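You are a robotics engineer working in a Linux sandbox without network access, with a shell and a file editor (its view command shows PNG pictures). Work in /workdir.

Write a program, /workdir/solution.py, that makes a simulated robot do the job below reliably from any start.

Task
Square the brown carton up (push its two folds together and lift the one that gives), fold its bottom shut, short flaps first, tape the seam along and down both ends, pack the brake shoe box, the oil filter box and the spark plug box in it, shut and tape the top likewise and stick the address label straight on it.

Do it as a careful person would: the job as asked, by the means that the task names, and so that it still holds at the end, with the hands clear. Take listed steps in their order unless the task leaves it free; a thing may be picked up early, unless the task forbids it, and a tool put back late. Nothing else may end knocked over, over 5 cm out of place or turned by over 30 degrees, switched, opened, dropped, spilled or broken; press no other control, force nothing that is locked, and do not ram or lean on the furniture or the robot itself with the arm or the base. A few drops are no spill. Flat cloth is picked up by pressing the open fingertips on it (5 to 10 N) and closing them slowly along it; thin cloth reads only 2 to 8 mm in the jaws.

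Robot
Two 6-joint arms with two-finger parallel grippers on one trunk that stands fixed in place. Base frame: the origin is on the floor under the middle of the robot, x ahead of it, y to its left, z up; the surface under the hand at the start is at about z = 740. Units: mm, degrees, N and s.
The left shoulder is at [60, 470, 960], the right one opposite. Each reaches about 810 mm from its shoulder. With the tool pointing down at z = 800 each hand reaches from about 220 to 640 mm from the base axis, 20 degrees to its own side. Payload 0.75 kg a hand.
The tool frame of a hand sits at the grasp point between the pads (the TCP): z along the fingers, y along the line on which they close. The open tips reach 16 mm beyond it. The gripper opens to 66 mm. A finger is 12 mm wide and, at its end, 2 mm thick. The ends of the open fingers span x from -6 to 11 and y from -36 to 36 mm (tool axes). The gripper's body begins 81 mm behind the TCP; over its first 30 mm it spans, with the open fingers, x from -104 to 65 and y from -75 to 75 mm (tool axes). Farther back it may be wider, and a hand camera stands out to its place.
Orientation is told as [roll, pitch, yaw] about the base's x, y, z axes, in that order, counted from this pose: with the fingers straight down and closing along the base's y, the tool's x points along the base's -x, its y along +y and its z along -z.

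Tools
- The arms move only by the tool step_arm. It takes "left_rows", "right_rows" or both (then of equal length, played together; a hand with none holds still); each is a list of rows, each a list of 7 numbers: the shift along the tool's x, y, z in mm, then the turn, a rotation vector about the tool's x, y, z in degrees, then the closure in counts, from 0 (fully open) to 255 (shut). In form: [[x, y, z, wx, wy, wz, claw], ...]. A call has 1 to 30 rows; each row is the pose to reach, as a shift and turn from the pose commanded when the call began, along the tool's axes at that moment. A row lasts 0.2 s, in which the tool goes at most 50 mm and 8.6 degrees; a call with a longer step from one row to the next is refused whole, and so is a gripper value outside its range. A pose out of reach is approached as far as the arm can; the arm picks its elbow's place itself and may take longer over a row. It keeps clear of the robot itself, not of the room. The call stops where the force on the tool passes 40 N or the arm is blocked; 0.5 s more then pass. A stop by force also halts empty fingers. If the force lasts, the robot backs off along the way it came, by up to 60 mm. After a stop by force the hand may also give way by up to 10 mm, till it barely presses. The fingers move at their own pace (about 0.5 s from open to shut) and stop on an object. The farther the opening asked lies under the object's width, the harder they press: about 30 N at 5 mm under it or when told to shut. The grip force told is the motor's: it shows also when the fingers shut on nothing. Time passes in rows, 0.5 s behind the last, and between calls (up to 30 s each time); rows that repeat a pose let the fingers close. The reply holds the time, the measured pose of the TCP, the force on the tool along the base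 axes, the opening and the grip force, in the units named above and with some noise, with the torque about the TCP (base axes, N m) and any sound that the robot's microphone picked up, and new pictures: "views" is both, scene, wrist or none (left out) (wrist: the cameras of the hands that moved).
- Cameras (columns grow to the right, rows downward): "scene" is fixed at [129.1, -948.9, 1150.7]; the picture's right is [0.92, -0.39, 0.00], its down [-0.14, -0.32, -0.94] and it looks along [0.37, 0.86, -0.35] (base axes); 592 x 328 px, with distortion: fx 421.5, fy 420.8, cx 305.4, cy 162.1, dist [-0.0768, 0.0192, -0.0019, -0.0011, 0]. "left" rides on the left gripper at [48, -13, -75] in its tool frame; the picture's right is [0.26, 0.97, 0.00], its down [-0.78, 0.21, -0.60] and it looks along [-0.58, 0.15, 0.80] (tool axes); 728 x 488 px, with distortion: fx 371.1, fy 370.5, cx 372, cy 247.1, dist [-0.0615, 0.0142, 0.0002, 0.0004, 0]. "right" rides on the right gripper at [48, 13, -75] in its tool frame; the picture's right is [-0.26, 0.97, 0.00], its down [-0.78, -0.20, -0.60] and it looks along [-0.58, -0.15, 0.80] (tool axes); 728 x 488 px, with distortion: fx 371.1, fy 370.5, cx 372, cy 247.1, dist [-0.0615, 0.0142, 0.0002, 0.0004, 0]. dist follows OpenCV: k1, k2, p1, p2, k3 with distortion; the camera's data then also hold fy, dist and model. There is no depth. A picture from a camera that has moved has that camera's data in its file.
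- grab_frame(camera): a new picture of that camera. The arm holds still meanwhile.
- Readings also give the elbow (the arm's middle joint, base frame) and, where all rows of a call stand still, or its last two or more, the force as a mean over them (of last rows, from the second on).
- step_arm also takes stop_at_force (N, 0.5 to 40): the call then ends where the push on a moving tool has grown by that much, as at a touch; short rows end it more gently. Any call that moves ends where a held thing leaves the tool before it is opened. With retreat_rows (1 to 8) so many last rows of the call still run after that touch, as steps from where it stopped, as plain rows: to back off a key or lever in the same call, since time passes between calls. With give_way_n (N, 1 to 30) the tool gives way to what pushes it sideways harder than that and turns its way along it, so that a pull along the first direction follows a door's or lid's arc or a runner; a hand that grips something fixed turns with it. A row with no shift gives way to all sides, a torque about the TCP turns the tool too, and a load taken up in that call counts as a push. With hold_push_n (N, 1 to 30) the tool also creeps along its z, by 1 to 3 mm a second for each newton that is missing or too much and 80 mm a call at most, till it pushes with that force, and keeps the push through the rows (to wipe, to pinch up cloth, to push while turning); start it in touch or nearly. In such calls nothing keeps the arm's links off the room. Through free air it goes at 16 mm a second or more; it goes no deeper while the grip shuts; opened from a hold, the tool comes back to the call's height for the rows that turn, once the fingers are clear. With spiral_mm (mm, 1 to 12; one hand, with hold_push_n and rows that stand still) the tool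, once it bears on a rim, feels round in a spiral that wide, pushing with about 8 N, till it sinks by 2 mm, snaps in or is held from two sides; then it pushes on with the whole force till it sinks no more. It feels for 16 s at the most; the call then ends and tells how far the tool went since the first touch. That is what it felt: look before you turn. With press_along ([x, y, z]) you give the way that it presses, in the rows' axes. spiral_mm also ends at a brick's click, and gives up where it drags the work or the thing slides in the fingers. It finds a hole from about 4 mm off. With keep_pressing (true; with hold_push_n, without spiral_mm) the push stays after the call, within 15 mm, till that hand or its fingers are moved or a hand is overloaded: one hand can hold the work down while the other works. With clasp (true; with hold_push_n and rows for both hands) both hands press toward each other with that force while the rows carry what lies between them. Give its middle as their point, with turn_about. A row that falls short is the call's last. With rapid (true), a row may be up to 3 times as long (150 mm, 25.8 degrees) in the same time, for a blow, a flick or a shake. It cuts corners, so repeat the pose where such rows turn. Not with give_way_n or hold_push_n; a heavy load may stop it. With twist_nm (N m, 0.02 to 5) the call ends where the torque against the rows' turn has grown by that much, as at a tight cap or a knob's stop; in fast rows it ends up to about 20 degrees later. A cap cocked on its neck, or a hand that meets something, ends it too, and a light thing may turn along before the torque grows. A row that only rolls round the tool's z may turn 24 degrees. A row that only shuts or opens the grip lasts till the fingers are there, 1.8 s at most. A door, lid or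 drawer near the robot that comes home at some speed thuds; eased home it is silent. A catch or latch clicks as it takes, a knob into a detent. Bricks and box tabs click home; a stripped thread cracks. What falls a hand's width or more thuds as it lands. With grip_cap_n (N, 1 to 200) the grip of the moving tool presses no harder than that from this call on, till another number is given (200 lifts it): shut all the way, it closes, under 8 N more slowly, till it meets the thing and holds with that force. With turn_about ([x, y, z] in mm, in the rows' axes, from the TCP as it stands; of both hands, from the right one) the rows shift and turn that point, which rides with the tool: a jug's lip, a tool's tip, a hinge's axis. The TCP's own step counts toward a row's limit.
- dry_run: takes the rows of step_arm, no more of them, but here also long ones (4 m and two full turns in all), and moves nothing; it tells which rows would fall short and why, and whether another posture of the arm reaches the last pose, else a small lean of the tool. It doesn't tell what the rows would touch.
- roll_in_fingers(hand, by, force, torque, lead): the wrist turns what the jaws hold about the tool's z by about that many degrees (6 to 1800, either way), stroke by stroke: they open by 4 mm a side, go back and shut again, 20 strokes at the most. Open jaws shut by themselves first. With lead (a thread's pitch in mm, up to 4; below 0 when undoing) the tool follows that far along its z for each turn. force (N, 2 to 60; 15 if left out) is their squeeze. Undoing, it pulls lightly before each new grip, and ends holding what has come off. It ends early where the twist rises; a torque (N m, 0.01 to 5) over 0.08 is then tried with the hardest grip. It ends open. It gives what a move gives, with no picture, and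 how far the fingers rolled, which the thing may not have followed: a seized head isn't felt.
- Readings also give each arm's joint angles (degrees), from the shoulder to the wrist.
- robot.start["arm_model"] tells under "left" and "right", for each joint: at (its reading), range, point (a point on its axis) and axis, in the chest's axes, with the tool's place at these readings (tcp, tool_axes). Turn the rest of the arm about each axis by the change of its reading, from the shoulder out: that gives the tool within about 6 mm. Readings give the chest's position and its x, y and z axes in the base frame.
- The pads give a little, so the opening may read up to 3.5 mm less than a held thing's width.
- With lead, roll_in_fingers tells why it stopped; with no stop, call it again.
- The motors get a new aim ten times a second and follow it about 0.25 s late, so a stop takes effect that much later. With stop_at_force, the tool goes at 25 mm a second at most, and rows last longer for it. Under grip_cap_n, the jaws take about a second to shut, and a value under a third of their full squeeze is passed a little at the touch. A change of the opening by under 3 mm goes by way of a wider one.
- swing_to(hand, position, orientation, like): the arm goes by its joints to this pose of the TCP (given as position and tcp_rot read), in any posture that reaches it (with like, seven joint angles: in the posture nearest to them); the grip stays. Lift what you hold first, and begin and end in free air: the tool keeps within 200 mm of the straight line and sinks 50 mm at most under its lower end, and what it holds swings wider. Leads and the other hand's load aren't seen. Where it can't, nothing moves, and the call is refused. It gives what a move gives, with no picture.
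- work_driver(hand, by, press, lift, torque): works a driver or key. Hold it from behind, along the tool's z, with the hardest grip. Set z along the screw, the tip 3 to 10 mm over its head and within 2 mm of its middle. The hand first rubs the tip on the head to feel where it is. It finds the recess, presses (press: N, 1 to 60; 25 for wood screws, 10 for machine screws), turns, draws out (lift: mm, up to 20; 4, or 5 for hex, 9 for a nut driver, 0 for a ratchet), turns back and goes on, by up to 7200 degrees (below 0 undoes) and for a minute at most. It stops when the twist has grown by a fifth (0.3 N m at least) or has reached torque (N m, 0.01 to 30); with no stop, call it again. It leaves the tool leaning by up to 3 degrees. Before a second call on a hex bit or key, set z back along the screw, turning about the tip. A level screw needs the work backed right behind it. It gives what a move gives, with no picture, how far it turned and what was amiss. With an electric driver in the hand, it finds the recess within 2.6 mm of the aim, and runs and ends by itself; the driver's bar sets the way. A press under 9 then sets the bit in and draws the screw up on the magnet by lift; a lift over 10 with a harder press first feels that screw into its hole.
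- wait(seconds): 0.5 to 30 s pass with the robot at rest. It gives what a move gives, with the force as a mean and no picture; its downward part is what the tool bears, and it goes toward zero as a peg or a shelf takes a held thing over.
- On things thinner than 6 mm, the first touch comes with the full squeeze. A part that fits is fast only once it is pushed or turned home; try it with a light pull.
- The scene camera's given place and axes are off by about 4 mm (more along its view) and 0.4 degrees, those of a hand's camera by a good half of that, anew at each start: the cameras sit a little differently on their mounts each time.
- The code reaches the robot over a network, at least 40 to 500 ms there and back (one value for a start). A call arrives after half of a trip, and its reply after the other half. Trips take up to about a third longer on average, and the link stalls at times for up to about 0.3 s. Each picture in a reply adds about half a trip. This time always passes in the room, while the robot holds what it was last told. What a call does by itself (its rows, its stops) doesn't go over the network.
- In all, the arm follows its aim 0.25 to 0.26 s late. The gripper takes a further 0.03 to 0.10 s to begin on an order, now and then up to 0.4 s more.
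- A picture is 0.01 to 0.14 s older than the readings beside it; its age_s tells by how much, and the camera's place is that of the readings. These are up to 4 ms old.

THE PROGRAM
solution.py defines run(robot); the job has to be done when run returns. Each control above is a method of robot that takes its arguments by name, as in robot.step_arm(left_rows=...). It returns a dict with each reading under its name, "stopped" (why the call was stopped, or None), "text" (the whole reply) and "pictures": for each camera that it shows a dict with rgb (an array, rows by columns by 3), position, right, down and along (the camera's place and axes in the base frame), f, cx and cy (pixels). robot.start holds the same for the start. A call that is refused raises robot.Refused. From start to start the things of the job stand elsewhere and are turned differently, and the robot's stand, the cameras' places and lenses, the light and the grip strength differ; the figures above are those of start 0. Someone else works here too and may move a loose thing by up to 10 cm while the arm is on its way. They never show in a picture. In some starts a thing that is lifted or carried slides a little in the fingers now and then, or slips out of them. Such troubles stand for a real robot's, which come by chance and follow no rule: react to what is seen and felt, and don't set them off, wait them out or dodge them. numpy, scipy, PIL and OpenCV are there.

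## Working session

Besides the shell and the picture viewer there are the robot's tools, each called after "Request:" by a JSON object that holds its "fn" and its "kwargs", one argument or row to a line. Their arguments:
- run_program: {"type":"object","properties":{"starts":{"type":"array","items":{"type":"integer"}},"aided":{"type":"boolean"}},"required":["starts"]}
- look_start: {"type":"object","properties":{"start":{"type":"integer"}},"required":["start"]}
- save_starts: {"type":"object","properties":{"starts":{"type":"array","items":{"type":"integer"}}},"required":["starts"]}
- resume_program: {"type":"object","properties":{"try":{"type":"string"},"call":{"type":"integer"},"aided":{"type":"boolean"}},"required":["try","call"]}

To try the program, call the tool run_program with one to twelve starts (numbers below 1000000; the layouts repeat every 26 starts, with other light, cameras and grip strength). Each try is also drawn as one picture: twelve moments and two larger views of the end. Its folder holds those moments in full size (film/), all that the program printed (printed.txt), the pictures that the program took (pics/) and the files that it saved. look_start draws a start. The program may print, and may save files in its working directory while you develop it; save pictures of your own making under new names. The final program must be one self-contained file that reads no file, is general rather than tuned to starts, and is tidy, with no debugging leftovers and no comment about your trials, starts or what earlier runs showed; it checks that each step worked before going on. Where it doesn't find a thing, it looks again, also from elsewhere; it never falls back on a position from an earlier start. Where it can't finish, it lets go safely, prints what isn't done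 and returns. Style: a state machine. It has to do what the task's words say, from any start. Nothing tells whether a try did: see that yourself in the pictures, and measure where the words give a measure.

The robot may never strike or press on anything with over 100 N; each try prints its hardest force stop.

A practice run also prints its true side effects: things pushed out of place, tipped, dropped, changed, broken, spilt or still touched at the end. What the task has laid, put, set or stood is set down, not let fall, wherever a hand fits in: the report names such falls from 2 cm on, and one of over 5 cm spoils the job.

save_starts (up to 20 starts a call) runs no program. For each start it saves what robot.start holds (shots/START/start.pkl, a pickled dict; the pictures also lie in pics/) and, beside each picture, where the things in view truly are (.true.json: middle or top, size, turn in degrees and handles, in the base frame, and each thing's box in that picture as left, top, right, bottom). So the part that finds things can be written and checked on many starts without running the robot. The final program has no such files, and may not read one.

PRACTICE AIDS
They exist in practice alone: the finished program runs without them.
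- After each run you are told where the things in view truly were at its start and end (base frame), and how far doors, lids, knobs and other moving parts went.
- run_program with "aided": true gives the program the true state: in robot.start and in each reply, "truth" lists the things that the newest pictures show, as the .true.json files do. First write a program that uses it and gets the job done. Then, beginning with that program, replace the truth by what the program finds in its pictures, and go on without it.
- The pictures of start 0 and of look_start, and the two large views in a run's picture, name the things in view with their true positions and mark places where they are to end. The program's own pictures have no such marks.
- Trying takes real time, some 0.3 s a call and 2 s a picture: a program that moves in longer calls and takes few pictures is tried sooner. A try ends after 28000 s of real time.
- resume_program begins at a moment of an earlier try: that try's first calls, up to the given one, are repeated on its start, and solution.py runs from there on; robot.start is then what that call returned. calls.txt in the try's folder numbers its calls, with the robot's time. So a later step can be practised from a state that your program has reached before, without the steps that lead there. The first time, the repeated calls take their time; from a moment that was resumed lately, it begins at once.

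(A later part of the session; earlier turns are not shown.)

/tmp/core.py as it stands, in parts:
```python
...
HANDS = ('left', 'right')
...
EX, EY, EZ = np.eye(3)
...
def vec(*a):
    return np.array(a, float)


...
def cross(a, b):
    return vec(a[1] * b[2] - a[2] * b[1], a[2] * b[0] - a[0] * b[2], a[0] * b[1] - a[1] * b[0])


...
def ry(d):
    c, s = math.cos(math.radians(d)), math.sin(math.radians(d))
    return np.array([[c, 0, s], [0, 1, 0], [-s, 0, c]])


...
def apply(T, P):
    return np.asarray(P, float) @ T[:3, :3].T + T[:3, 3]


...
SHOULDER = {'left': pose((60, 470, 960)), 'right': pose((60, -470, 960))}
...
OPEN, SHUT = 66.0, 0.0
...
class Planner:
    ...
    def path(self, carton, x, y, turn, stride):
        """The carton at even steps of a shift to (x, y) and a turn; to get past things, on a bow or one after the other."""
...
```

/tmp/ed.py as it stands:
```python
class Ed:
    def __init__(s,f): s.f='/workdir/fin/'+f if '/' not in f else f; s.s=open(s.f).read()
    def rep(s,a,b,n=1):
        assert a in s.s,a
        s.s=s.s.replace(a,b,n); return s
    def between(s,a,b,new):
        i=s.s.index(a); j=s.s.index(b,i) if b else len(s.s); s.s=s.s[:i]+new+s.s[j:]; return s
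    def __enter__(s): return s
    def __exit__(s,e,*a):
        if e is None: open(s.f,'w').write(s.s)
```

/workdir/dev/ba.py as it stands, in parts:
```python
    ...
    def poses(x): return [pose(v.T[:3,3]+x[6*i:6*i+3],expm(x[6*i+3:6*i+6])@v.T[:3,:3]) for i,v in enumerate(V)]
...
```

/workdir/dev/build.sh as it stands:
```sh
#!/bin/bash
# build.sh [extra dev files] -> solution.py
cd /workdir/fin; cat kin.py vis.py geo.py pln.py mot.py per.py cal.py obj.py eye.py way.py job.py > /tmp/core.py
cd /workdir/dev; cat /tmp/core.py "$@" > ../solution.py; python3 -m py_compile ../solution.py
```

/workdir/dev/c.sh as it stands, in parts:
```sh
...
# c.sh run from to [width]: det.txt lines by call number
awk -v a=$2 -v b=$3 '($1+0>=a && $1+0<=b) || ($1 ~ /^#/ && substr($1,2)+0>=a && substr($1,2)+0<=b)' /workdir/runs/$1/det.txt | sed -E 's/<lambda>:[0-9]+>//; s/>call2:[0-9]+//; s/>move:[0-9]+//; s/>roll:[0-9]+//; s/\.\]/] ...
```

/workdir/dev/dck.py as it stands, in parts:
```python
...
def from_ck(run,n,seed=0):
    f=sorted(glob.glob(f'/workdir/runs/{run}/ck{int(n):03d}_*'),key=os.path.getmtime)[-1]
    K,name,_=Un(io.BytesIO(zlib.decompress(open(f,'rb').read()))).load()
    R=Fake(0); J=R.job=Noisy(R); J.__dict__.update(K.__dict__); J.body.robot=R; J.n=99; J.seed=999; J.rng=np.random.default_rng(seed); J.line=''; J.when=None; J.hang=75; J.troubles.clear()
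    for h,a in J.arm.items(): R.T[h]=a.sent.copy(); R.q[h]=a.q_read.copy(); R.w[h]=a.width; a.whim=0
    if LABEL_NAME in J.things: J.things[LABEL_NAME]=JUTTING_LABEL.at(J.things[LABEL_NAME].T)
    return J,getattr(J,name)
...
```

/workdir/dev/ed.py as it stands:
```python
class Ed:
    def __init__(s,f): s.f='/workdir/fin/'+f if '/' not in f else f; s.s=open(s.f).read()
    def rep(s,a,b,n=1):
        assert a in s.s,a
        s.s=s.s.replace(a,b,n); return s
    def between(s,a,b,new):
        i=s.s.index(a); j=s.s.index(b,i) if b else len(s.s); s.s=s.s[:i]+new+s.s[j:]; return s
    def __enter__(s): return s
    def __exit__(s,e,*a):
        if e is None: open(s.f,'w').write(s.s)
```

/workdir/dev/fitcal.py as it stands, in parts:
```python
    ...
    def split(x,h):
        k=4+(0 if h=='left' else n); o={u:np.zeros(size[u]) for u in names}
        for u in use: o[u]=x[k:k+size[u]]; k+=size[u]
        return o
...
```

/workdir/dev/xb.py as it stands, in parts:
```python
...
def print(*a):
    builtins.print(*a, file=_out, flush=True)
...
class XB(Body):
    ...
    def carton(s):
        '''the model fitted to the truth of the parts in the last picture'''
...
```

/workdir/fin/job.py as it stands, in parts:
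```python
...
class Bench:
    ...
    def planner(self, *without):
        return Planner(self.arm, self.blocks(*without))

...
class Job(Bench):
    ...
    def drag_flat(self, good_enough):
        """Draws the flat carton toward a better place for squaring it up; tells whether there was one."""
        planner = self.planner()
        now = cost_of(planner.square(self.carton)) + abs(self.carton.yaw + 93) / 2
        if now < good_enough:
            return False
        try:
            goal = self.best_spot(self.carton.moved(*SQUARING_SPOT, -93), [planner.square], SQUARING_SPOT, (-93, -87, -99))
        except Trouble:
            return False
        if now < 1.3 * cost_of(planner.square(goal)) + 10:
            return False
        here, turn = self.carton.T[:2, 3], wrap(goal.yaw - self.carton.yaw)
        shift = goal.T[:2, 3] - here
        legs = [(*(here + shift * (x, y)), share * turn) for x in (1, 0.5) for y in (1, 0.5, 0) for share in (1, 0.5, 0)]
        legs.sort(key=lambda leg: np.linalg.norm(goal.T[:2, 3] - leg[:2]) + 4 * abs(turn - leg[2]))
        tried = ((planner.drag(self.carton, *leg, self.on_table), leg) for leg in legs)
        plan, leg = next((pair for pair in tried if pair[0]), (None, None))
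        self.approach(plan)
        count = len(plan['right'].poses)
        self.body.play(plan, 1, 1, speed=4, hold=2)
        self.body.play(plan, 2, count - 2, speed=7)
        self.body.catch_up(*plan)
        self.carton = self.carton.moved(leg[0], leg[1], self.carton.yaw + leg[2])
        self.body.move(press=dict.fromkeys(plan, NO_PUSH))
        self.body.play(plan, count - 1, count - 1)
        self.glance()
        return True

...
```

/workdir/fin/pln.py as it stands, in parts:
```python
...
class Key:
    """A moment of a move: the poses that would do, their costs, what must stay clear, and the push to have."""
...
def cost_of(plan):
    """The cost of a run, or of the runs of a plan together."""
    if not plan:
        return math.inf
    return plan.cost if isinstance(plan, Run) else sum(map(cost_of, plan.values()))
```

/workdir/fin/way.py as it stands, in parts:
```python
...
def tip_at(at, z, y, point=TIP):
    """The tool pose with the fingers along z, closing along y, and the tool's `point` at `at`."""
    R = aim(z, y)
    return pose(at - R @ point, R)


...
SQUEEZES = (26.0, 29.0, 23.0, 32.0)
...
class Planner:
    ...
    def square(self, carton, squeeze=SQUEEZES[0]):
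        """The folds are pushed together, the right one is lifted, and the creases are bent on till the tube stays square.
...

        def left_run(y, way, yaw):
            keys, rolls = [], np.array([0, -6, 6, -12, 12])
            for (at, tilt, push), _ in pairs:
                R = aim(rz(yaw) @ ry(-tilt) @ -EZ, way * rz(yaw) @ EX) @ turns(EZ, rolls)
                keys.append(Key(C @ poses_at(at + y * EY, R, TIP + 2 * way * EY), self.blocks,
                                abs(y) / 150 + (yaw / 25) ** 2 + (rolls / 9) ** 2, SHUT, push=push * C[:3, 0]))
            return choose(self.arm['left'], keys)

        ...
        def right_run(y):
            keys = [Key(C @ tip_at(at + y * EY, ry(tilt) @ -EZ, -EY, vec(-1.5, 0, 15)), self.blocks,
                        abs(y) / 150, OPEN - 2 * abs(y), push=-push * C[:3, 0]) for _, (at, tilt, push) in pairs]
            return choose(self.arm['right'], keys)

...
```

```bash
cd /workdir/runs; sed -n '72,73p' 066_start214/calls.txt | cut -c1-1500; for r in 066_start211 066_start216 066_start217 066_start223 066_start224 066_start228 066_start229 066_start230 066_start233 065_start85 065_start80; do echo == $r; grep -E "square:23(48|5[0-2])>|square:23(4[0-9]|5[0-4])>move" $r/det.txt | grep -v STOP | sed -E 's/<lambda>:[0-9]+>//; s/>call2:[0-9]+//; s/>move:[0-9]+//; s/\.\]/]/g; s/\. / /g; s/  +/ /g; s/stopped in (row [0-9]+).*one/BLOCK \1/' | grep -E "rows(1[0-9]|[6-9]) " | head -6 | cut -c1-220; done; cat 066_start214/out.txt | grep -E "TROUBLE|==" | cut -c1-150
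```

```text
72 201.8 s step_arm
73 203.0 s step_arm
== 066_start211
54 t140 square:2348 rows14 | l at[315 8 743] lag[-6 -3.9 2.6] p[ -0 -26 0] F[ 6 16 -3] w0.0 | r at[ 320 -372 742] lag[-0.8 -3.2 -0.1] p[ 0 26 0] F[ -5 -31 6] w21.6
55 t143 square:2350 rows12 | l at[314 9 742] lag[-6.4 -2.5 1.9] p[ -0 -26 0] F[ 5 17 -3] w0.0 | r at[ 319 -363 784] lag[-0.9 -1.1 1.7] p[ 0 26 0] F[ -2 -27 0] w21.7
56 t146 square:2351 rows11 | l at[316 12 741] lag[-4.3 0.4 1.4] p[-0 -4 0] F[-1 5 -2] w0.0 | r at[ 319 -351 811] lag[-1.2 -2.1 -0.5] p[0 4 0] F[-0 -5 -4] w21.7
== 066_start216
84 t219 square:2348 rows14 | l at[390 107 743] lag[-3.7 -4.7 1.7] p[ -1.2 -26 0 ] F[ 9 19 -5] w0.0 | r at[ 374 -274 742] lag[-2.3 -5.2 0.3] p[ 1.2 26 0 ] F[ -6 -31 10] w66.0
85 t223 square:2350 rows12 | l at[389 108 743] lag[-4.6 -3.8 1.5] p[ -1.2 -26 0 ] F[ 8 20 -4] w0.0 | r at[ 374 -265 784] lag[-2.3 -3.5 2 ] p[ 1.2 26 0 ] F[ -2 -28 1] w66.0
86 t226 square:2351 rows11 | l at[393 112 744] lag[-1 0.7 2.1] p[-0.2 -4 0 ] F[-1 3 -2] w0.0 | r at[ 376 -251 811] lag[-0.5 -2.2 -0.7] p[0.2 4 0 ] F[-1 -5 -4] w66.0
== 066_start217
67 t173 square:2348 rows14 BLOCK row 14 | l at[418 9 744] lag[0 0 0] p[0 0 0] F[-1 2 1] w0.0 | r at[ 433 -371 742] lag[0 0 0] p[0 0 0] F[ 2 -1 1] w65.7
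84 t215 square:2348 rows16 BLOCK row 16 | l at[419 5 742] lag[0 0 0] p[0 0 0] F[-1 2 0] w0.0 | r at[ 440 -375 742] lag[0 0 0] p[0 0 0] F[ 2 -0 0] w65.7
102 t272 square:2348 rows13 | l at[400 2 742] lag[-4 -2.7 1.1] p[ 1 -23 0] F[ 6 15 -6] w0.0 | r at[ 421 -379 742] lag[ 0.4 -3 0.7] p[-1 23 0] F[ -5 -25 4] w21.8
103 t276 square:2350 rows12 | l at[399 2 742] lag[-5 -2.7 1.1] p[ 1 -23 0] F[ 4 16 -4] w0.0 | r at[ 421 -371 785] lag[ 0.7 -1.9 3 ] p[-1 23 0] F[ -0 -25 1] w21.8
104 t279 square:2351 rows10 | l at[401 4 742] lag[-2.5 -0.9 1.4] p[ 0.2 -4 0 ] F[ 4 -1 -5] w0.0 | r at[ 420 -359 811] lag[-0.1 -2.9 -0.2] p[-0.2 4 0 ] F[-0 -6 -5] w21.9
== 066_start223
72 t209 square:2348 rows14 BLOCK row 14 | l at[379 -38 742] lag[0 0 0] p[0 0 0] F[ 2 -1 0] w0.0 | r at[ 429 -417 743] lag[0 0 0] p[0 0 0] F[-0 0 1] w66.0
89 t246 square:2348 rows16 BLOCK row 16 | l at[384 -41 744] lag[0 0 0] p[0 0 0] F[0 2 1] w0.0 | r at[ 433 -420 743] lag[0 0 0] p[0 0 0] F[ 0 -0 -0] w66.0
106 t308 square:2348 rows13 | l at[365 -45 741] lag[-3.2 -0.5 0.3] p[ 2.7 -22.8 0 ] F[ 6 13 -4] w0.0 | r at[ 414 -425 742] lag[ 0.4 -2.3 1 ] p[-2.7 22.8 0 ] F[ 7 -25 -4] w22.1
107 t312 square:2350 rows12 | l at[364 -44 741] lag[-3.7 -0.1 0.4] p[ 2.7 -22.8 0 ] F[ 3 13 -5] w0.0 | r at[ 414 -416 787] lag[ 1.3 -0.9 3.9] p[-2.7 22.8 0 ] F[ 1 -23 1] w22.1
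108 t315 square:2351 rows10 | l at[365 -44 742] lag[-2.8 0.2 1.2] p[ 0.5 -4 0 ] F[ 1 2 -3] w0.0 | r at[ 411 -406 813] lag[ 0.1 -3.2 1.3] p[-0.5 4 0 ] F[ 2 -6 -4] w22.1
== 066_start224
83 t235 square:2348 rows14 | l at[358 9 743] lag[-5.2 -2.5 1.9] p[ -1.5 -26 0 ] F[ 5 24 -2] w0.0 | r at[ 339 -372 741] lag[-2.4 -3.6 0.2] p[ 1.5 26 0 ] F[ -6 -32 8] w22.3
84 t239 square:2350 rows12 | l at[359 10 742] lag[-4.7 -1.4 1.5] p[ -1.5 -26 0 ] F[ 6 21 -2] w0.0 | r at[ 340 -364 783] lag[-2 -2.8 1.3] p[ 1.5 26 0 ] F[ -3 -28 2] w22.0
85 t242 square:2351 rows11 | l at[363 12 742] lag[-0.8 1 1.8] p[-0.2 -4 0 ] F[ 4 1 -4] w0.0 | r at[ 342 -351 811] lag[-1.1 -2.1 -0.1] p[0.2 4 0 ] F[ 0 -6 -3] w22.0
== 066_start228
85 t217 square:2348 rows14 | l at[403 9 742] lag[-5.6 -3.2 1.3] p[ -0.9 -26 0 ] F[ 8 19 -4] w0.0 | r at[ 393 -371 742] lag[-1.9 -2.2 0.6] p[ 0.9 26 0 ] F[ -6 -28 7] w65.9
86 t220 square:2350 rows12 | l at[402 9 741] lag[-6.4 -2.7 1.1] p[ -0.9 -26 0 ] F[ 7 19 -4] w0.0 | r at[ 394 -363 785] lag[-1.1 -1.1 2.5] p[ 0.9 26 0 ] F[ -2 -26 2] w65.9
87 t223 square:2351 rows11 | l at[405 11 742] lag[-3.8 -1.1 1.9] p[-0.1 -4 0 ] F[ 6 -1 -4] w0.0 | r at[ 395 -352 811] lag[-1 -3.6 -1.1] p[0.1 4 0 ] F[-1 -5 -5] w65.9
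== 066_start229
111 t286 square:2348 rows15 BLOCK row 15 | l at[350 -32 743] lag[0 0 0] p[0 0 0] F[ 1 -0 2] w0.0 | r at[ 426 -404 743] lag[0 0 0] p[0 0 0] F[ 2 -1 0] w21.5
128 t326 square:2348 rows17 BLOCK row 17 | l at[353 -34 742] lag[0 0 0] p[0 0 0] F[ 0 -0 -0] w0.0 | r at[ 427 -406 744] lag[0 0 0] p[0 0 0] F[2 0 1] w21.7
145 t372 square:2348 rows14 | l at[335 -39 742] lag[-4.4 -1.5 0.4] p[ 4 -22.7 0 ] F[ 2 12 -6] w0.0 | r at[ 406 -413 743] lag[ 0.8 -1.1 0.9] p[-4 22.7 0 ] F[ 9 -24 -4] w65.7
146 t375 square:2350 rows12 | l at[335 -38 742] lag[-4.4 -0.9 0.5] p[ 4 -22.7 0 ] F[ 1 14 -5] w0.0 | r at[ 408 -409 785] lag[ 4.4 -3.6 2 ] p[-4 22.7 0 ] F[ 4 -25 -1] w65.7
147 t378 square:2351 rows10 | l at[338 -34 742] lag[-0.5 3.1 0.6] p[ 0.7 -3.9 0 ] F[-2 7 -0] w0.0 | r at[ 404 -401 814] lag[ 2.7 -8.4 1.9] p[-0.7 3.9 0 ] F[ 2 -8 -4] w65.7
148 t380 square:2353 rows7 | l at[339 -34 742] lag[-0.1 3.1 0.8] p[ 0.7 -3.9 0 ] F[-1 4 -1] w0.0 | r at[ 405 -409 762] lag[1 1.7 1.8] p[-0.7 3.9 0 ] F[ 2 -3 2] w65.7
== 066_start230
84 t234 square:2348 rows14 | l at[424 12 742] lag[-3.8 -1.9 1.7] p[ -1.3 -26 0 ] F[ 9 20 -3] w0.0 | r at[ 408 -370 741] lag[-1.1 -3.3 0.1] p[ 1.3 26 0 ] F[ -5 -28 4] w65.9
85 t236 square:2350 rows12 BLOCK row 3 | l at[424 12 742] lag[0 0 0] p[0 0 0] F[ 2 -1 -1] w0.0 | r at[ 409 -368 744] lag[0 0 0] p[0 0 0] F[-2 0 3] w65.9
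102 t275 square:2348 rows16 BLOCK row 16 | l at[405 8 742] lag[0 0 0] p[0 0 0] F[-1 1 -0] w0.0 | r at[ 390 -373 742] lag[0 0 0] p[0 0 0] F[-0 -0 -0] w21.9
119 t326 square:2348 rows13 | l at[409 5 742] lag[-4.4 -3 1.7] p[ -1.2 -23 0 ] F[10 15 -3] w0.0 | r at[ 394 -377 742] lag[ 0 -4 0.5] p[ 1.2 23 0 ] F[ -8 -26 5] w21.3
120 t329 square:2350 rows12 | l at[409 5 742] lag[-4.7 -2.5 1.8] p[ -1.2 -23 0 ] F[ 8 16 -4] w0.0 | r at[ 395 -368 786] lag[ 0.8 -2.5 3.8] p[ 1.2 23 0 ] F[ -2 -25 1] w21.5
121 t332 square:2351 rows10 | l at[411 7 742] lag[-2.3 -0.5 1.5] p[-0.2 -4 0 ] F[ 1 3 -2] w0.0 | r at[ 394 -355 811] lag[-1.2 -2.2 0.2] p[0.2 4 0 ] F[-0 -5 -4] w21.5
== 066_start233
80 t247 square:2348 rows15 | l at[366 -9 745] lag[-1.4 -2.3 2.9] p[ -1.3 -26 0 ] F[ 8 19 0] w0.0 | r at[ 347 -392 743] lag[-1.9 -4.8 0.6] p[ 1.3 26 0 ] F[ -3 -30 9] w22.2
81 t250 square:2350 rows12 | l at[365 -9 744] lag[-2.2 -1.8 2.6] p[ -1.3 -26 0 ] F[ 6 19 -2] w0.0 | r at[ 348 -384 785] lag[-1.1 -3.8 1.5] p[ 1.3 26 0 ] F[ -4 -30 4] w22.2
82 t254 square:2351 rows11 | l at[367 -6 744] lag[-0 0.7 2.6] p[-0.2 -4 0 ] F[ 4 -1 0] w0.0 | r at[ 348 -371 812] lag[-1.4 -3.5 -0.4] p[0.2 4 0 ] F[-1 -6 -5] w21.8
== 065_start85
== 065_start80
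#0 t0 cpu1 == survey
#31 t77 cpu118 == make_room
  #39 TROUBLE the brake shoe box has been moved enter:2738>make_room:2336>set_aside:2203>move_box:2158>close_in:2017
#64 t164 cpu122 == make_room
#64 t164 cpu122 == square
  #72 TROUBLE stopped in row 14 (right hand): the arm was blocked; the commanded pose is now the measured one enter:2738>square:2348>play:719>move:715
#83 t224 cpu126 == square
  #89 TROUBLE stopped in row 16 (right hand): the arm was blocked; the commanded pose is now the measured one enter:2738>square:2348>play:719>move:715
#100 t267 cpu129 == square
  #106 TROUBLE stopped in row 13 (right hand): the arm was blocked; the commanded pose is now the measured one enter:2738>square:2348>play:719>move:71
#117 t316 cpu139 == square
  #123 TROUBLE stopped in row 15 (right hand): the arm was blocked; the commanded pose is now the measured one enter:2738>square:2348>play:719>move:71
#134 t376 cpu153 == square
  #140 TROUBLE stopped in row 14 (right hand): the arm was blocked; the commanded pose is now the measured one enter:2738>square:2348>play:719>move:71
```

```bash
cd /workdir/runs; grep -l "arm was blocked" 0[3-6]*/det.txt | head -40; grep -h -A0 "arm was blocked" 0[3-5]*/det.txt 06[0-5]*/det.txt | grep -v -E "STOP|TROUBLE" | cut -c1-260 | head -20
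```

```text
055_start12/det.txt
055_start6/det.txt
058_start11/det.txt
066_start214/det.txt
066_start217/det.txt
066_start223/det.txt
066_start229/det.txt
066_start230/det.txt
106 t298 <lambda>:2450>square:2071>move:663>call2:2400 rows29  stopped in row 15 (right hand): the arm was blocked (hand on something outside); the commanded pose is now the measured one | l at[301.  87. 747.] lag[0. 0. 0.] p[0. 0. 0.] F[1. 1. 1.] w43.3 | r at
--
103 t241 <lambda>:2450>square:2071>move:663>call2:2400 rows29  stopped in row 20 (right hand): the arm was blocked (hand on something outside); the commanded pose is now the measured one | l at[456.  65. 748.] lag[0. 0. 0.] p[0. 0. 0.] F[1. 0. 0.] w44.0 | r at
--
364 t1009 <lambda>:2472>glance:1763>views_of:1757>begin:1737>travel:715>call2:2422 rows23  stopped in row 21 (left hand): the arm was blocked (hand on something outside); the commanded pose is now the measured one | l at[283. 231. 981.] lag[0. 0. 0.] p[0. 0. 0
```

```bash
cd /workdir/dev; grep -n "SQUARING_SPOT\|SQUEEZES" ../fin/*.py; grep -n "def best_spot" -A32 ../fin/job.py; grep -n "def make_room" -A28 ../fin/job.py; grep -n "def drag" -A30 ../fin/way.py; cat dck.py; for r in 211 214 216 217 223 224 228 229 230 233; do echo == $r; awk '/== square/{f=1} /== stand/{exit} {if(/fit_carton/) l=$0} f&&/fit_carton|== square/{print (/== square/ ? "before: " l : $0)}' /workdir/runs/066_start$r/out.txt | head -4 | cut -c1-110; done
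```

```text
../fin/job.py:6:TAPING_SPOT, PACKING_SPOT, SQUARING_SPOT = vec(400, -90), vec(380, -10), vec(410, -170)
../fin/job.py:354:            zones += [(apply(self.carton.T, (-235, 0, 0))[:2], 105), (SQUARING_SPOT + (0, 235), 105)]
../fin/job.py:504:        plan = self.planner().square(self.carton, SQUEEZES[self.troubles['square'] % len(SQUEEZES)])
../fin/job.py:535:            goal = self.best_spot(self.carton.moved(*SQUARING_SPOT, -93), [planner.square], SQUARING_SPOT, (-93, -87, -99))
../fin/way.py:58:SQUEEZES = (26.0, 29.0, 23.0, 32.0)
../fin/way.py:138:    def square(self, carton, squeeze=SQUEEZES[0]):
191:    def best_spot(self, carton, steps, near, yaws):
192-        """Another place for the carton, where the steps can be done even if it ends a little beside it."""
193-        others = [pair for pair in self.spots(carton, near, yaws) if (np.array(apart(pair[1].T, self.carton.T)) > (10, 4)).any()]
194-        tried = ((against + effort(steps, there), there) for against, there in others[:150])
195-        good, fair = (pair for pair in tried if pair[0] < math.inf), []
196-        for _ in range(2):
197-            for cost, there in sorted(itertools.islice(good, 4), key=lambda pair: pair[0]):
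198-                misses = sum(effort(steps, there.but(shifted(there.T, error))) == math.inf for error in LANDING_ERRORS)
199-                if not misses:
200-                    return there
201-                fair.append((cost + 30 * misses, there))
202-        return min(need(fair, 'there is no place where the arms can work on the carton'), key=lambda pair: pair[0])[1]
203-
204-    def arrange(self, steps, near, yaws):
205-        """Slides the carton to where the steps can be done, unless they can be done where it is."""
206-        for _ in range(3):
207-            if effort(steps, self.carton) < math.inf:
208-                return
209-            self.slide_to(self.best_spot(self.carton, steps, near, yaws))
210-        raise Trouble('the carton does not get to where the arms can work on it')
211-
212-    def sliding(self, goal, pivot, turn):
213-        """The legs of a slide by way of the pivot, with other walls between the fingertips each quarter turn: plans and ends."""
214-        planner, start = self.planner(*self.packed), self.carton
215-        handy = np.interp(pivot.T[1, 3], (-250, -110), (63, 45)) - start.yaw
216-        cuts = [(abs(wrap(step, 90)), handy + step) for step in range(-540, 541, 15)
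217-                if 14 < (handy + step) * np.sign(turn) < abs(turn) - 14]
218-        stops = [(off, cut, start.moved(*pivot.T[:2, 3], start.yaw + cut)) for off, cut in (*cuts, (50, 0), (50, turn))]
219-        stops = sorted([*stops, (1, turn, goal)], key=lambda stop: (stop[0], -abs(stop[1])))
220-
221-        @functools.cache
222-        def onward(carton, turned):
223-            for _, cut, there in stops:
496:    def make_room(self):
497-        self.set_aside()
498-        return self.square
499-
500-    def square(self):
501-        for good_enough in (30, 45, 60, 90):
502-            if self.carton.shear > 15 or not self.drag_flat(good_enough):
503-                break
504-        plan = self.planner().square(self.carton, SQUEEZES[self.troubles['square'] % len(SQUEEZES)])
505-        self.approach(plan)
506-        self.body.play(plan, 1, 1, speed=6)
507-        if self.carton.shear < 15:
508-            self.feel_table(plan)
509-        self.body.play(plan, 1, 3, speed=5)
510-        flat = self.span()
511-        self.body.play(plan, 4, 5, speed=5, hold=3)
512-        self.body.play(plan, 6, 6, speed=5)
513-        if self.carton.shear < 10 and flat - self.span() < 6:
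514-            self.body.move({h: run.poses[4] for h, run in plan.items()}, {h: run.pushes[6] for h, run in plan.items()})
515-            self.body.move({h: run.poses[0] for h, run in plan.items()}, AT_EASE)
516-            raise Trouble('the carton has not opened')
517-        self.body.play(plan, 7, 15, speed=7, hold=5)
518-        self.body.play(plan, 16, 20, speed=8)
519-        self.carton = Carton(pose(self.carton.wall('front')[:3, 3], rz(self.carton.yaw)) @ pose(75 * EZ), 86).over_table()
520-        self.glance()
521-        need(self.carton.shear > 76, 'the carton has not stayed square')
522-        return self.stand
523-
524-    def span(self):
118:    def drag(self, carton, x, y, turn, on_table):
119-        """Fingertips pressed on the flat carton draw it over the table; one hand will do if it need not turn."""
120-        path = self.path(carton, x, y, turn, 70)
121-        if not path:
122-            return None
123-
124-        def keys(spot):
125-            at = [apply(k.T, spot + 6 * EZ) for k in path]
126-            pull = 4 * unit(at[-1] - at[0] + 1e-6) - 7 * EZ
127-            return [pointing(at[0] + 30 * EZ, self.blocks, -EZ, 50, touch=False),
128-                    pointing(at[0], self.blocks, -EZ, 50, push=-7 * EZ),
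129-                    *[pointing(p, self.blocks, -EZ, 50, push=pull) for p in at[1:]],
130-                    pointing(at[-1] + 30 * EZ, self.blocks, -EZ, 50, touch=False)]
131-
132-        pairs = [vec(a, b, 0) for a, b in ((-135, 0), (-100, 100), (-100, -100), (0, 110), (-120, 50), (-120, -50))]
133-        spots = [spot for spot in pairs if min(on_table(apply(k.T, np.array([spot, -spot]))).min() for k in path) > 20]
134-        spots.sort(key=lambda spot: -unit(spot) @ path[len(path) // 2].T[1, :3])
135-        plan = next(filter(None, (self.together(left=keys(spot), right=keys(-spot)) for spot in spots[:4])), None)
136-        return plan if plan or turn else self.together(right=keys(0 * EX))
137-
138-    def square(self, carton, squeeze=SQUEEZES[0]):
139-        """The folds are pushed together, the right one is lifted, and the creases are bent on till the tube stays square.
140-
141-        The left fingertips lie on the table and bear low on their fold; the right fingers overhang theirs.
142-        """
143-        C = pose((*carton.wall('front')[:2, 3], TABLE), rz(carton.yaw))
144-
145-        def left(outward=0.0, height=0.0, push=0.0, tipped=0.0):
146-            return vec(110 - outward, 0, 2.4 + height) + ry(tipped) @ vec(-221, 0, 0), 45 + tipped / 4, push
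147-
148-        def right(angle, outward=0.0, height=0.0, push=0.0, tilt=0.0):
# dry run from a checkpoint of a real run: dck.py RUN n [seed]
exec(open('/workdir/dev/dry3.py').read().split("PATIENCE=4")[0]); PATIENCE=4
import zlib,glob
class Un(pickle.Unpickler):
    def persistent_load(s,p): return None if p=='ROBOT' else globals().get(p,object)
def from_ck(run,n,seed=0):
    f=sorted(glob.glob(f'/workdir/runs/{run}/ck{int(n):03d}_*'),key=os.path.getmtime)[-1]
    K,name,_=Un(io.BytesIO(zlib.decompress(open(f,'rb').read()))).load()
    R=Fake(0); J=R.job=Noisy(R); J.__dict__.update(K.__dict__); J.body.robot=R; J.n=99; J.seed=999; J.rng=np.random.default_rng(seed); J.line=''; J.when=None; J.hang=75; J.troubles.clear()
    for h,a in J.arm.items(): R.T[h]=a.sent.copy(); R.q[h]=a.q_read.copy(); R.w[h]=a.width; a.whim=0
    if LABEL_NAME in J.things: J.things[LABEL_NAME]=JUTTING_LABEL.at(J.things[LABEL_NAME].T)
    return J,getattr(J,name)
if __name__=='__main__':
    J,st=from_ck(*sys.argv[1:3]); t=time.time()
    if len(sys.argv)>3:
        _e=Noisy.enter
        def enter(s,state):
            if state.__name__==sys.argv[3]: return None
            return _e(s,state)
        Noisy.enter=enter
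    J.run(st); print(sys.argv[1],f'cpu {time.time()-t:.0f}',J.line)
== 211
before: 
  #65 fit_carton r0.0 0.95 n403 moved [  1.2 -15.7] -0 (344,-117,-90) 
== 214
before:   #51 fit_carton r0.0 0.94 n359 moved [-2.5 -1. ] 0 (489,-149,-90) 
  #83 fit_carton r0.0 0.96 n503 moved [ 4.9 -2.7] 1 (494,-152,-89) 
before:   #83 fit_carton r0.0 0.96 n503 moved [ 4.9 -2.7] 1 (494,-152,-89) 
  #100 fit_carton r0.0 0.96 n508 moved [-1.4 -1.8] 1 (493,-153,-88) 
== 216
before: 
  #77 fit_carton r0.0 0.88 n419 moved [14.9 -5.4] 0 (385,-75,-93) 
  #95 fit_carton r0.0 0.95 n450 moved [  0.6 -18.9] 0 (389,-19,-93) 
== 217
before: 
  #60 fit_carton r0.0 0.96 n433 moved [17.9 -4.6] -1 (428,-175,-88) 
  #78 fit_carton r0.0 0.95 n472 moved [ 3.5 -3.3] 1 (431,-178,-87) 
before:   #78 fit_carton r0.0 0.95 n472 moved [ 3.5 -3.3] 1 (431,-178,-87) 
== 223
before: 
  #83 fit_carton r0.0 0.92 n498 moved [ 4.6 -2. ] -0 (409,-224,-83) 
before:   #83 fit_carton r0.0 0.92 n498 moved [ 4.6 -2. ] -0 (409,-224,-83) 
  #100 fit_carton r0.0 0.95 n516 moved [ 2.6 -3.6] -0 (412,-228,-83) 
== 224
before: 
  #76 fit_carton r0.0 0.85 n376 moved [ 4.6 -6.8] -0 (375,-177,-93) 
  #94 fit_carton r0.0 0.88 n405 moved [  0.3 -10.5] -0 (379,-113,-94) 
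== 228
before: 
  #79 fit_carton r0.0 0.85 n394 moved [12.2 -5.5] 1 (402,-176,-92) 
  #96 fit_carton r0.0 0.87 n437 moved [ 2.9 -9.4] 0 (408,-110,-92) 
== 229
before: 
  #92 fit_carton r0.0 0.96 n468 moved [-0.3 -1.5] 3 (406,-211,-39) 
  #105 fit_carton r0.0 0.86 n414 moved [16.5 -7. ] 8 (366,-217,-79) 
  #122 fit_carton r0.0 0.92 n495 moved [ 2.5 -2.4] -0 (369,-219,-80) 
== 230
before: 
  #76 fit_carton r0.0 0.96 n358 moved [ 8.7 -3.3] 0 (419,-173,-93) 
  #96 fit_carton r0.0 0.95 n439 moved [ 4.3 -2.9] -0 (423,-176,-93) 
before:   #96 fit_carton r0.0 0.95 n439 moved [ 4.3 -2.9] -0 (423,-176,-93) 
== 233
before: 
  #73 fit_carton r0.0 0.93 n409 moved [10.3 -4.9] 0 (380,-195,-93) 
  #91 fit_carton r0.0 0.90 n334 moved [ -1.5 -15.2] -0 (382,-135,-93) 
```

```bash
cd /workdir/dev; grep -n "^SHOULDER\|^HANDS" ../fin/*.py; sed -n 52,60p ../fin/way.py; cat > e70.py <<'EOF'
from ed import *
with Ed('way.py') as e:
    e.rep("SQUEEZES = (26.0, 29.0, 23.0, 32.0)", "# Squeezes for the flat carton: the force, and the most torque (N m) that it may ask of the right arm's first joint.\nSQUEEZES = ((26.0, 8.6), (29.0, 8.4), (24.0, 7.8), (31.0, 8.7))")
    e.rep("""    def square(self, carton, squeeze=SQUEEZES[0]):""", """    def square(self, carton, squeeze, torque):""")
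    e.rep("""        def left_run(y, way, yaw):
            keys, rolls""", """        def firmest(y):
            lever = {hand: abs(np.cross(apply(C, y * EY) - SHOULDER[hand][:3, 3], C[:3, 0])[2]) / 1000 for hand in HANDS}
            return min(squeeze, torque / lever['right'], (torque + 1.5) / lever['left'])

        def left_run(y, way, yaw):
            keys, rolls""")
    e.rep("""                                abs(y) / 150 + (yaw / 25) ** 2 + (rolls / 9) ** 2, SHUT, push=push * C[:3, 0]))""",
          """                                abs(y) / 150 + (yaw / 25) ** 2 + (rolls / 9) ** 2, SHUT, push=min(push, firmest(y)) * C[:3, 0]))""")
    e.rep("""            keys = [Key(C @ tip_at(at + y * EY, ry(tilt) @ -EZ, -EY, vec(-1.5, 0, 15)), self.blocks,
                        abs(y) / 150, OPEN - 2 * abs(y), push=-push * C[:3, 0]) for _, (at, tilt, push) in pairs]""",
"""            cost = abs(y) / 150 + (squeeze - firmest(y)) / 2 * (carton.shear < 20)
            keys = [Key(C @ tip_at(at + y * EY, ry(tilt) @ -EZ, -EY, vec(-1.5, 0, 15)), self.blocks, cost,
                        OPEN - 2 * abs(y), push=-min(push, firmest(y)) * C[:3, 0]) for _, (at, tilt, push) in pairs]""")
with Ed('job.py') as e:
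    e.rep("vec(410, -170)", "vec(385, -170)")
    e.rep("""        for good_enough in (30, 45, 60, 90):
            if self.carton.shear > 15 or not self.drag_flat(good_enough):
                break
        plan = self.planner().square(self.carton, SQUEEZES[self.troubles['square'] % len(SQUEEZES)])
""", """        for good_enough in (30, 45, 60, 90):
            if self.carton.shear > 15 or not self.drag_flat(good_enough):
                break
        plan = self.squaring(self.carton)
""")
    e.rep("""    def span(self):""", """    def squaring(self, carton):
        return self.planner().square(carton, *SQUEEZES[self.troubles['square'] % len(SQUEEZES)])

    def span(self):""")
    e.rep("cost_of(planner.square(self.carton))", "cost_of(self.squaring(self.carton))")
    e.rep("[planner.square]", "[self.squaring]")
    e.rep("cost_of(planner.square(goal))", "cost_of(self.squaring(goal))")
EOF
python3 e70.py; grep -n "\.square\b\|\.square(" ../fin/*.py; grep -n "def planner" -A8 ../fin/job.py; grep -n "def spots" -A22 ../fin/job.py; grep -n "^def choose" -A30 ../fin/pln.py; nproc
```

```text
../fin/kin.py:19:HANDS = ('left', 'right')
../fin/kin.py:107:SHOULDER = {'left': pose((60, 470, 960)), 'right': pose((60, -470, 960))}
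            yield [carton, *[k.over_table(height) for k in path], path[-1].over_table(2)]


GRIPPED_AT, USUAL_HOLD, HANGING, STRADDLE, HOLD_AT = -82.0, vec(-97, 0, 27, 83, -3.5), 84.0, 30.0, -90.0

# How hard the folds of the flat carton are pushed together, attempt by attempt.
SQUEEZES = (26.0, 29.0, 23.0, 32.0)

# The gun has play in the fingers: these are its angles when it is pressed on the top and against the wall.
../fin/job.py:498:        return self.square
../fin/job.py:525:        return self.planner().square(carton, *SQUEEZES[self.troubles['square'] % len(SQUEEZES)])
47:    def planner(self, *without):
48-        return Planner(self.arm, self.blocks(*without))
49-
50-    def on_table(self, points):
51-        """How far points are from the table's edges."""
52-        return np.min([-apply(inv(edge), points)[..., 0] for edge in self.edges], 0)
53-
54-    def begin(self, plan, exactly=False):
55-        """The hands go to the starts of their runs, if need be after the idle ones have made way."""
181:    def spots(self, carton, near, yaws):
182-        """Places where the carton would stand clear, with what speaks against each, the best first."""
183-        blocks, found = self.blocks(*self.packed), []
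184-        for dx, dy, yaw in itertools.product(range(-80, 81, 20), range(-140, 101, 20), yaws):
185-            there = carton.moved(*(near + (dx, dy)), carton.yaw + wrap(yaw - carton.yaw, 180))
186-            gap = min(there.gap(blocks), self.on_table(there.T[:3, 3]) - (58 if carton.shear < 15 else 85))
187-            if gap > 8 and all(np.linalg.norm(there.T[:2, 3] - place) > 25 for place in self.shunned):
188-                found.append((math.hypot(dx, dy) / 20 + abs(yaw - yaws[0]) / 5 + max(0, 45 - gap) / 5, there))
189-        return sorted(found, key=lambda pair: pair[0])
190-
191-    def best_spot(self, carton, steps, near, yaws):
192-        """Another place for the carton, where the steps can be done even if it ends a little beside it."""
193-        others = [pair for pair in self.spots(carton, near, yaws) if (np.array(apart(pair[1].T, self.carton.T)) > (10, 4)).any()]
194-        tried = ((against + effort(steps, there), there) for against, there in others[:150])
195-        good, fair = (pair for pair in tried if pair[0] < math.inf), []
196-        for _ in range(2):
197-            for cost, there in sorted(itertools.islice(good, 4), key=lambda pair: pair[0]):
198-                misses = sum(effort(steps, there.but(shifted(there.T, error))) == math.inf for error in LANDING_ERRORS)
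199-                if not misses:
200-                    return there
201-                fair.append((cost + 30 * misses, there))
202-        return min(need(fair, 'there is no place where the arms can work on the carton'), key=lambda pair: pair[0])[1]
203-
118:def choose(arm, keys, start=None, beside=None):
119-    """The cheapest smooth run through the keys, clear of the other hand's run; None if there is none."""
120-    layers = []
121-    for i, key in enumerate(keys):
122-        at = min(i, len(beside.poses) - 1) if beside else 0
123-        layers.append(key.options(arm, hand_blocks(beside.poses[at], beside.widths[at]) if beside else ()))
124-        if not len(layers[-1][0]):
125-            return None
126-    q, T, costs = map(list, zip(*layers))
127-    costs[0] = costs[0] + (np.abs(q[0] - arm.q)[:, 3:].sum(1) / 200 if start is None else turning(start[None], q[0])[0])
128-    steps = [turning(*pair) for pair in zip(q, q[1:])]
129-    for _ in range(5):
130-        ahead = totals(costs, steps)
131-        picks, total = [ahead[-1].argmin()], float(ahead[-1].min())
132-        if total == math.inf:
133-            return None
134-        for before, step in zip(ahead[-2::-1], steps[::-1]):
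135-            picks.insert(0, (before + step[:, picks[0]]).argmin())
136-        poses, angles = ([layer[k] for layer, k in zip(choices, picks)] for choices in (T, q))
137-        grazing = [i for i in range(len(steps)) if keys[i].sweep(keys[i + 1], poses[i][None], poses[i + 1][None]) < 1]
138-        if not grazing:
139-            between = [blend(A, B, s) for A, B in zip(poses, poses[1:]) for s in (0.25, 0.5, 0.75, 1)]
140-            return Run(keys, poses, angles, total) if arm.reaches(between, angles[0]) else None
141-        # Where the hand would graze something between two keys, the likeliest steps are checked and the bad ones barred.
142-        behind = totals(costs[::-1], [step.T for step in steps[::-1]])[::-1]
143-        for i in grazing:
144-            through = ahead[i][:, None] + steps[i] + behind[i + 1]
145-            a, b = np.unravel_index(np.argsort(through, axis=None)[:120], through.shape)
146-            steps[i][a, b] += np.where(keys[i].sweep(keys[i + 1], T[i][a], T[i + 1][b]) < 3, np.inf, 0)
147-    return None
148-
2
```

```bash
cd /workdir/dev; cat > t_sq.py <<'EOF'
exec(open('/workdir/dev/dck.py').read().split("if __name__")[0])
for run in sys.argv[1:]:
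    f=sorted(glob.glob(f'/workdir/runs/{run}/ck*_square.pk'))[0]; n=int(os.path.basename(f)[2:5])
    J,st=from_ck(run,n); t=time.time(); k0=J.carton
    for g in (30,45,60,90):
        if not J.drag_flat(g): break
        print('   drag ->', J.carton.T[:2,3].round(), round(J.carton.yaw))
    p=J.squaring(J.carton)
    print(run,k0.T[:2,3].round(),round(k0.yaw),'->',J.carton.T[:2,3].round(),round(J.carton.yaw),'cost',round(cost_of(p)),'F',np.linalg.norm(p['right'].pushes[3]).round(1),'tip',p['right'].poses[3][:2,3].round(),f'cpu {time.time()-t:.0f}',flush=True)
EOF
./build.sh; (timeout 100 python3 t_sq.py 066_start214 066_start217 066_start211 > a.log 2>&1 &  timeout 100 python3 t_sq.py 066_start229 066_start223 066_start230 > b.log 2>&1; wait); cat a.log b.log | tail -30
```

```text
   drag -> [ 405. -170.] -92
066_start214 [ 489. -149.] -90 -> [ 405. -170.] -92 cost 22 F 25.8 tip [ 398. -363.] cpu 4
   drag -> [ 405. -150.] -92
066_start217 [ 493. -200.] -90 -> [ 405. -150.] -92 cost 22 F 25.9 tip [ 398. -343.] cpu 3
066_start211 [ 343. -176.] -90 -> [ 343. -176.] -90 cost 29 F 26.0 tip [ 320. -368.] cpu 9
   drag -> [ 404. -230.] -44
   drag -> [ 345. -232.] -93
066_start229 [ 463. -251.] 3 -> [ 345. -232.] -93 cost 20 F 26.0 tip [ 337. -424.] cpu 7
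   drag -> [ 405. -170.] -92
066_start223 [ 405. -222.] -83 -> [ 405. -170.] -92 cost 24 F 25.8 tip [ 398. -363.] cpu 4
   drag -> [ 405. -170.] -92
066_start230 [ 499. -198.] -90 -> [ 405. -170.] -92 cost 25 F 26.0 tip [ 376. -362.] cpu 4
```

```bash
cd /workdir/dev; echo "STOP_AT=lambda s,n: n=='stand'" > stop.py; ./build.sh stop.py wrap.py; tail -25 /workdir/solution.py | cut -c1-200; grep -n "def firmest" -A3 /workdir/solution.py
```

```text
def strayed(views, thing, around):
    r = _strayed(views, thing, around)
    if r: log(f'  #{D.n} STRAYED', thing.T[:2, 3], r.T[:2, 3])
    return r
_enter = Job.enter
def enter(s, state):
    flush(); name = state.__name__
    dump((s, name, D.n), f'ck{D.n:03d}_{name}.pk'); log(f'#{D.n} t{D.t:.0f} cpu{time.process_time():.0f} == {name}')
    if STOP_AT and STOP_AT(s, name): raise SystemExit
    try: return _enter(s, state)
    except Trouble as e:
        log(f'  #{D.n} TROUBLE', e, '>'.join(f'{f.name}:{f.lineno}' for f in traceback.extract_tb(sys.exc_info()[2])[1:])); raise
    except Exception: log('  CRASH', traceback.format_exc()[-700:]); raise
    finally:
        if name == 'survey' and s.carton: D.fresh = D.truth; log('  ', kerr(s.carton)[:70], *[terr(n, t) for n, t in s.things.items() if n != LABEL_NAME])
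Job.enter = enter
def run(robot):
    D.robot = robot
    if CK: job, name, D.n = Un(io.BytesIO(zlib.decompress(base64.b64decode(CK)))).load()
    else: job, name = Job(robot), 'survey'
    D.job = job
    try: globals().get('EXPERIMENT', lambda j, n: j.run(getattr(j, n)))(job, name)
    except SystemExit: pass
    except Exception: log(traceback.format_exc()[-900:])
    flush(); log(f'#{D.n} t{D.t:.0f} cpu{time.process_time():.0f} END')
1547:        def firmest(y):
1548-            lever = {hand: abs(np.cross(apply(C, y * EY) - SHOULDER[hand][:3, 3], C[:3, 0])[2]) / 1000 for hand in HANDS}
1549-            return min(squeeze, torque / lever['right'], (torque + 1.5) / lever['left'])
1550-
```

```bash
cd /workdir/dev; cat > e71.py <<'EOF'
from ed import *
with Ed('way.py') as e:
    e.rep("""# How hard the folds of the flat carton are pushed together, attempt by attempt.
# Squeezes for the flat carton: the force, and the most torque (N m) that it may ask of the right arm's first joint.
""", """# How hard the folds of the flat carton are pushed together, attempt by attempt: the force, and the most torque (N m)
# that it may ask of the right arm's first joint.
""")
    e.rep("""(rolls / 9) ** 2, SHUT, push=min(push, firmest(y)) * C[:3, 0]))""", """(rolls / 9) ** 2, SHUT,
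                                push=min(push, firmest(y)) * C[:3, 0]))""")
    e.rep("""        def firmest(y):
""", """        @functools.cache
        def firmest(y):
""")
EOF
python3 e71.py; ./build.sh; python3 -m py_compile /workdir/solution.py && awk 'length>130' /workdir/solution.py | wc -l; wc -l /workdir/solution.py; grep -n -E "print\(|open\(|pickle|truth" /workdir/solution.py; tail -62 /workdir/solution.py; timeout 60 python3 t_sq.py 066_start214; cp /workdir/solution.py /workdir/dev/final_0150.py
```

```text
0
2769 /workdir/solution.py
2719:        print(f'{state.__name__}: {why}')
2729:                print(f'letting go: {why}')
2764:        print('Not done: ' + ', '.join(self.undone()) if self.undone() else 'The carton is packed, taped and labelled.')
                if not arm.holds and arm.width > 5:
                    self.body.grip(hand, min(arm.width + 12, OPEN))
                self.body.move({hand: [raised(arm.goal, 6) @ pose(-8 * EZ), raised(arm.goal, 45) @ pose(-20 * EZ)]})
        if dropped:
            self.leave_gun()
        elif right.holds == GUN_NAME:
            self.see_gun((8, 0.6, 5, 10, 5))
            self.lay_gun()

    def fails(self, state, why):
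        """Counts a state's troubles; too many end the job."""
        print(f'{state.__name__}: {why}')
        self.troubles[state.__name__] += 1

    def recover(self, state):
        """After trouble the hands let go and the carton is looked at; gives the state to go on with."""
        for _ in range(3):
            try:
                self.let_go()
                break
            except Exception as why:
                print(f'letting go: {why}')
            if state not in (self.survey, self.fold_long, self.tape):
                self.glance()
            if state not in (self.survey, self.pack):
                self.set_aside()
        return self.check_tape if state in (self.fold_long, self.tape) else state

    def undone(self):
        """What is still to do."""
        done = {'squaring the carton up': self.carton and self.carton.shear > 76,
                'shutting and taping the bottom': len(self.taped_walls[BOTTOM]) == 2,
                **{f'packing the {name}': name in self.packed for name in BOXES},
                'shutting and taping the top': len(self.taped_walls[TOP]) == 2, 'sticking the label on straight': self.labelled}
        return [step for step, is_done in done.items() if not is_done]

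    def enter(self, state):
        """Does a state's step. One that has gone wrong more than once is planned a little differently each time."""
        for arm in self.arm.values():
            arm.whim = float(np.clip(self.troubles[state.__name__] - 1, 0, 3))
        return state()

    def run(self, state):
        visits = collections.Counter()
        while state and self.troubles[state.__name__] < PATIENCE and visits[state.__name__] < 4 * PATIENCE + 8:
            visits[state.__name__] += 1
            try:
                state = self.enter(state)
            except Exception as why:
                self.fails(state, why)
                state = self.recover(state)
        if state and self.carton:
                self.let_go()
                self.park()
        print('Not done: ' + ', '.join(self.undone()) if self.undone() else 'The carton is packed, taped and labelled.')


def run(robot):
    job = Job(robot)
    job.run(job.survey)
   drag -> [ 405. -170.] -92
066_start214 [ 489. -149.] -90 -> [ 405. -170.] -92 cost 22 F 25.8 tip [ 398. -363.] cpu 4
```

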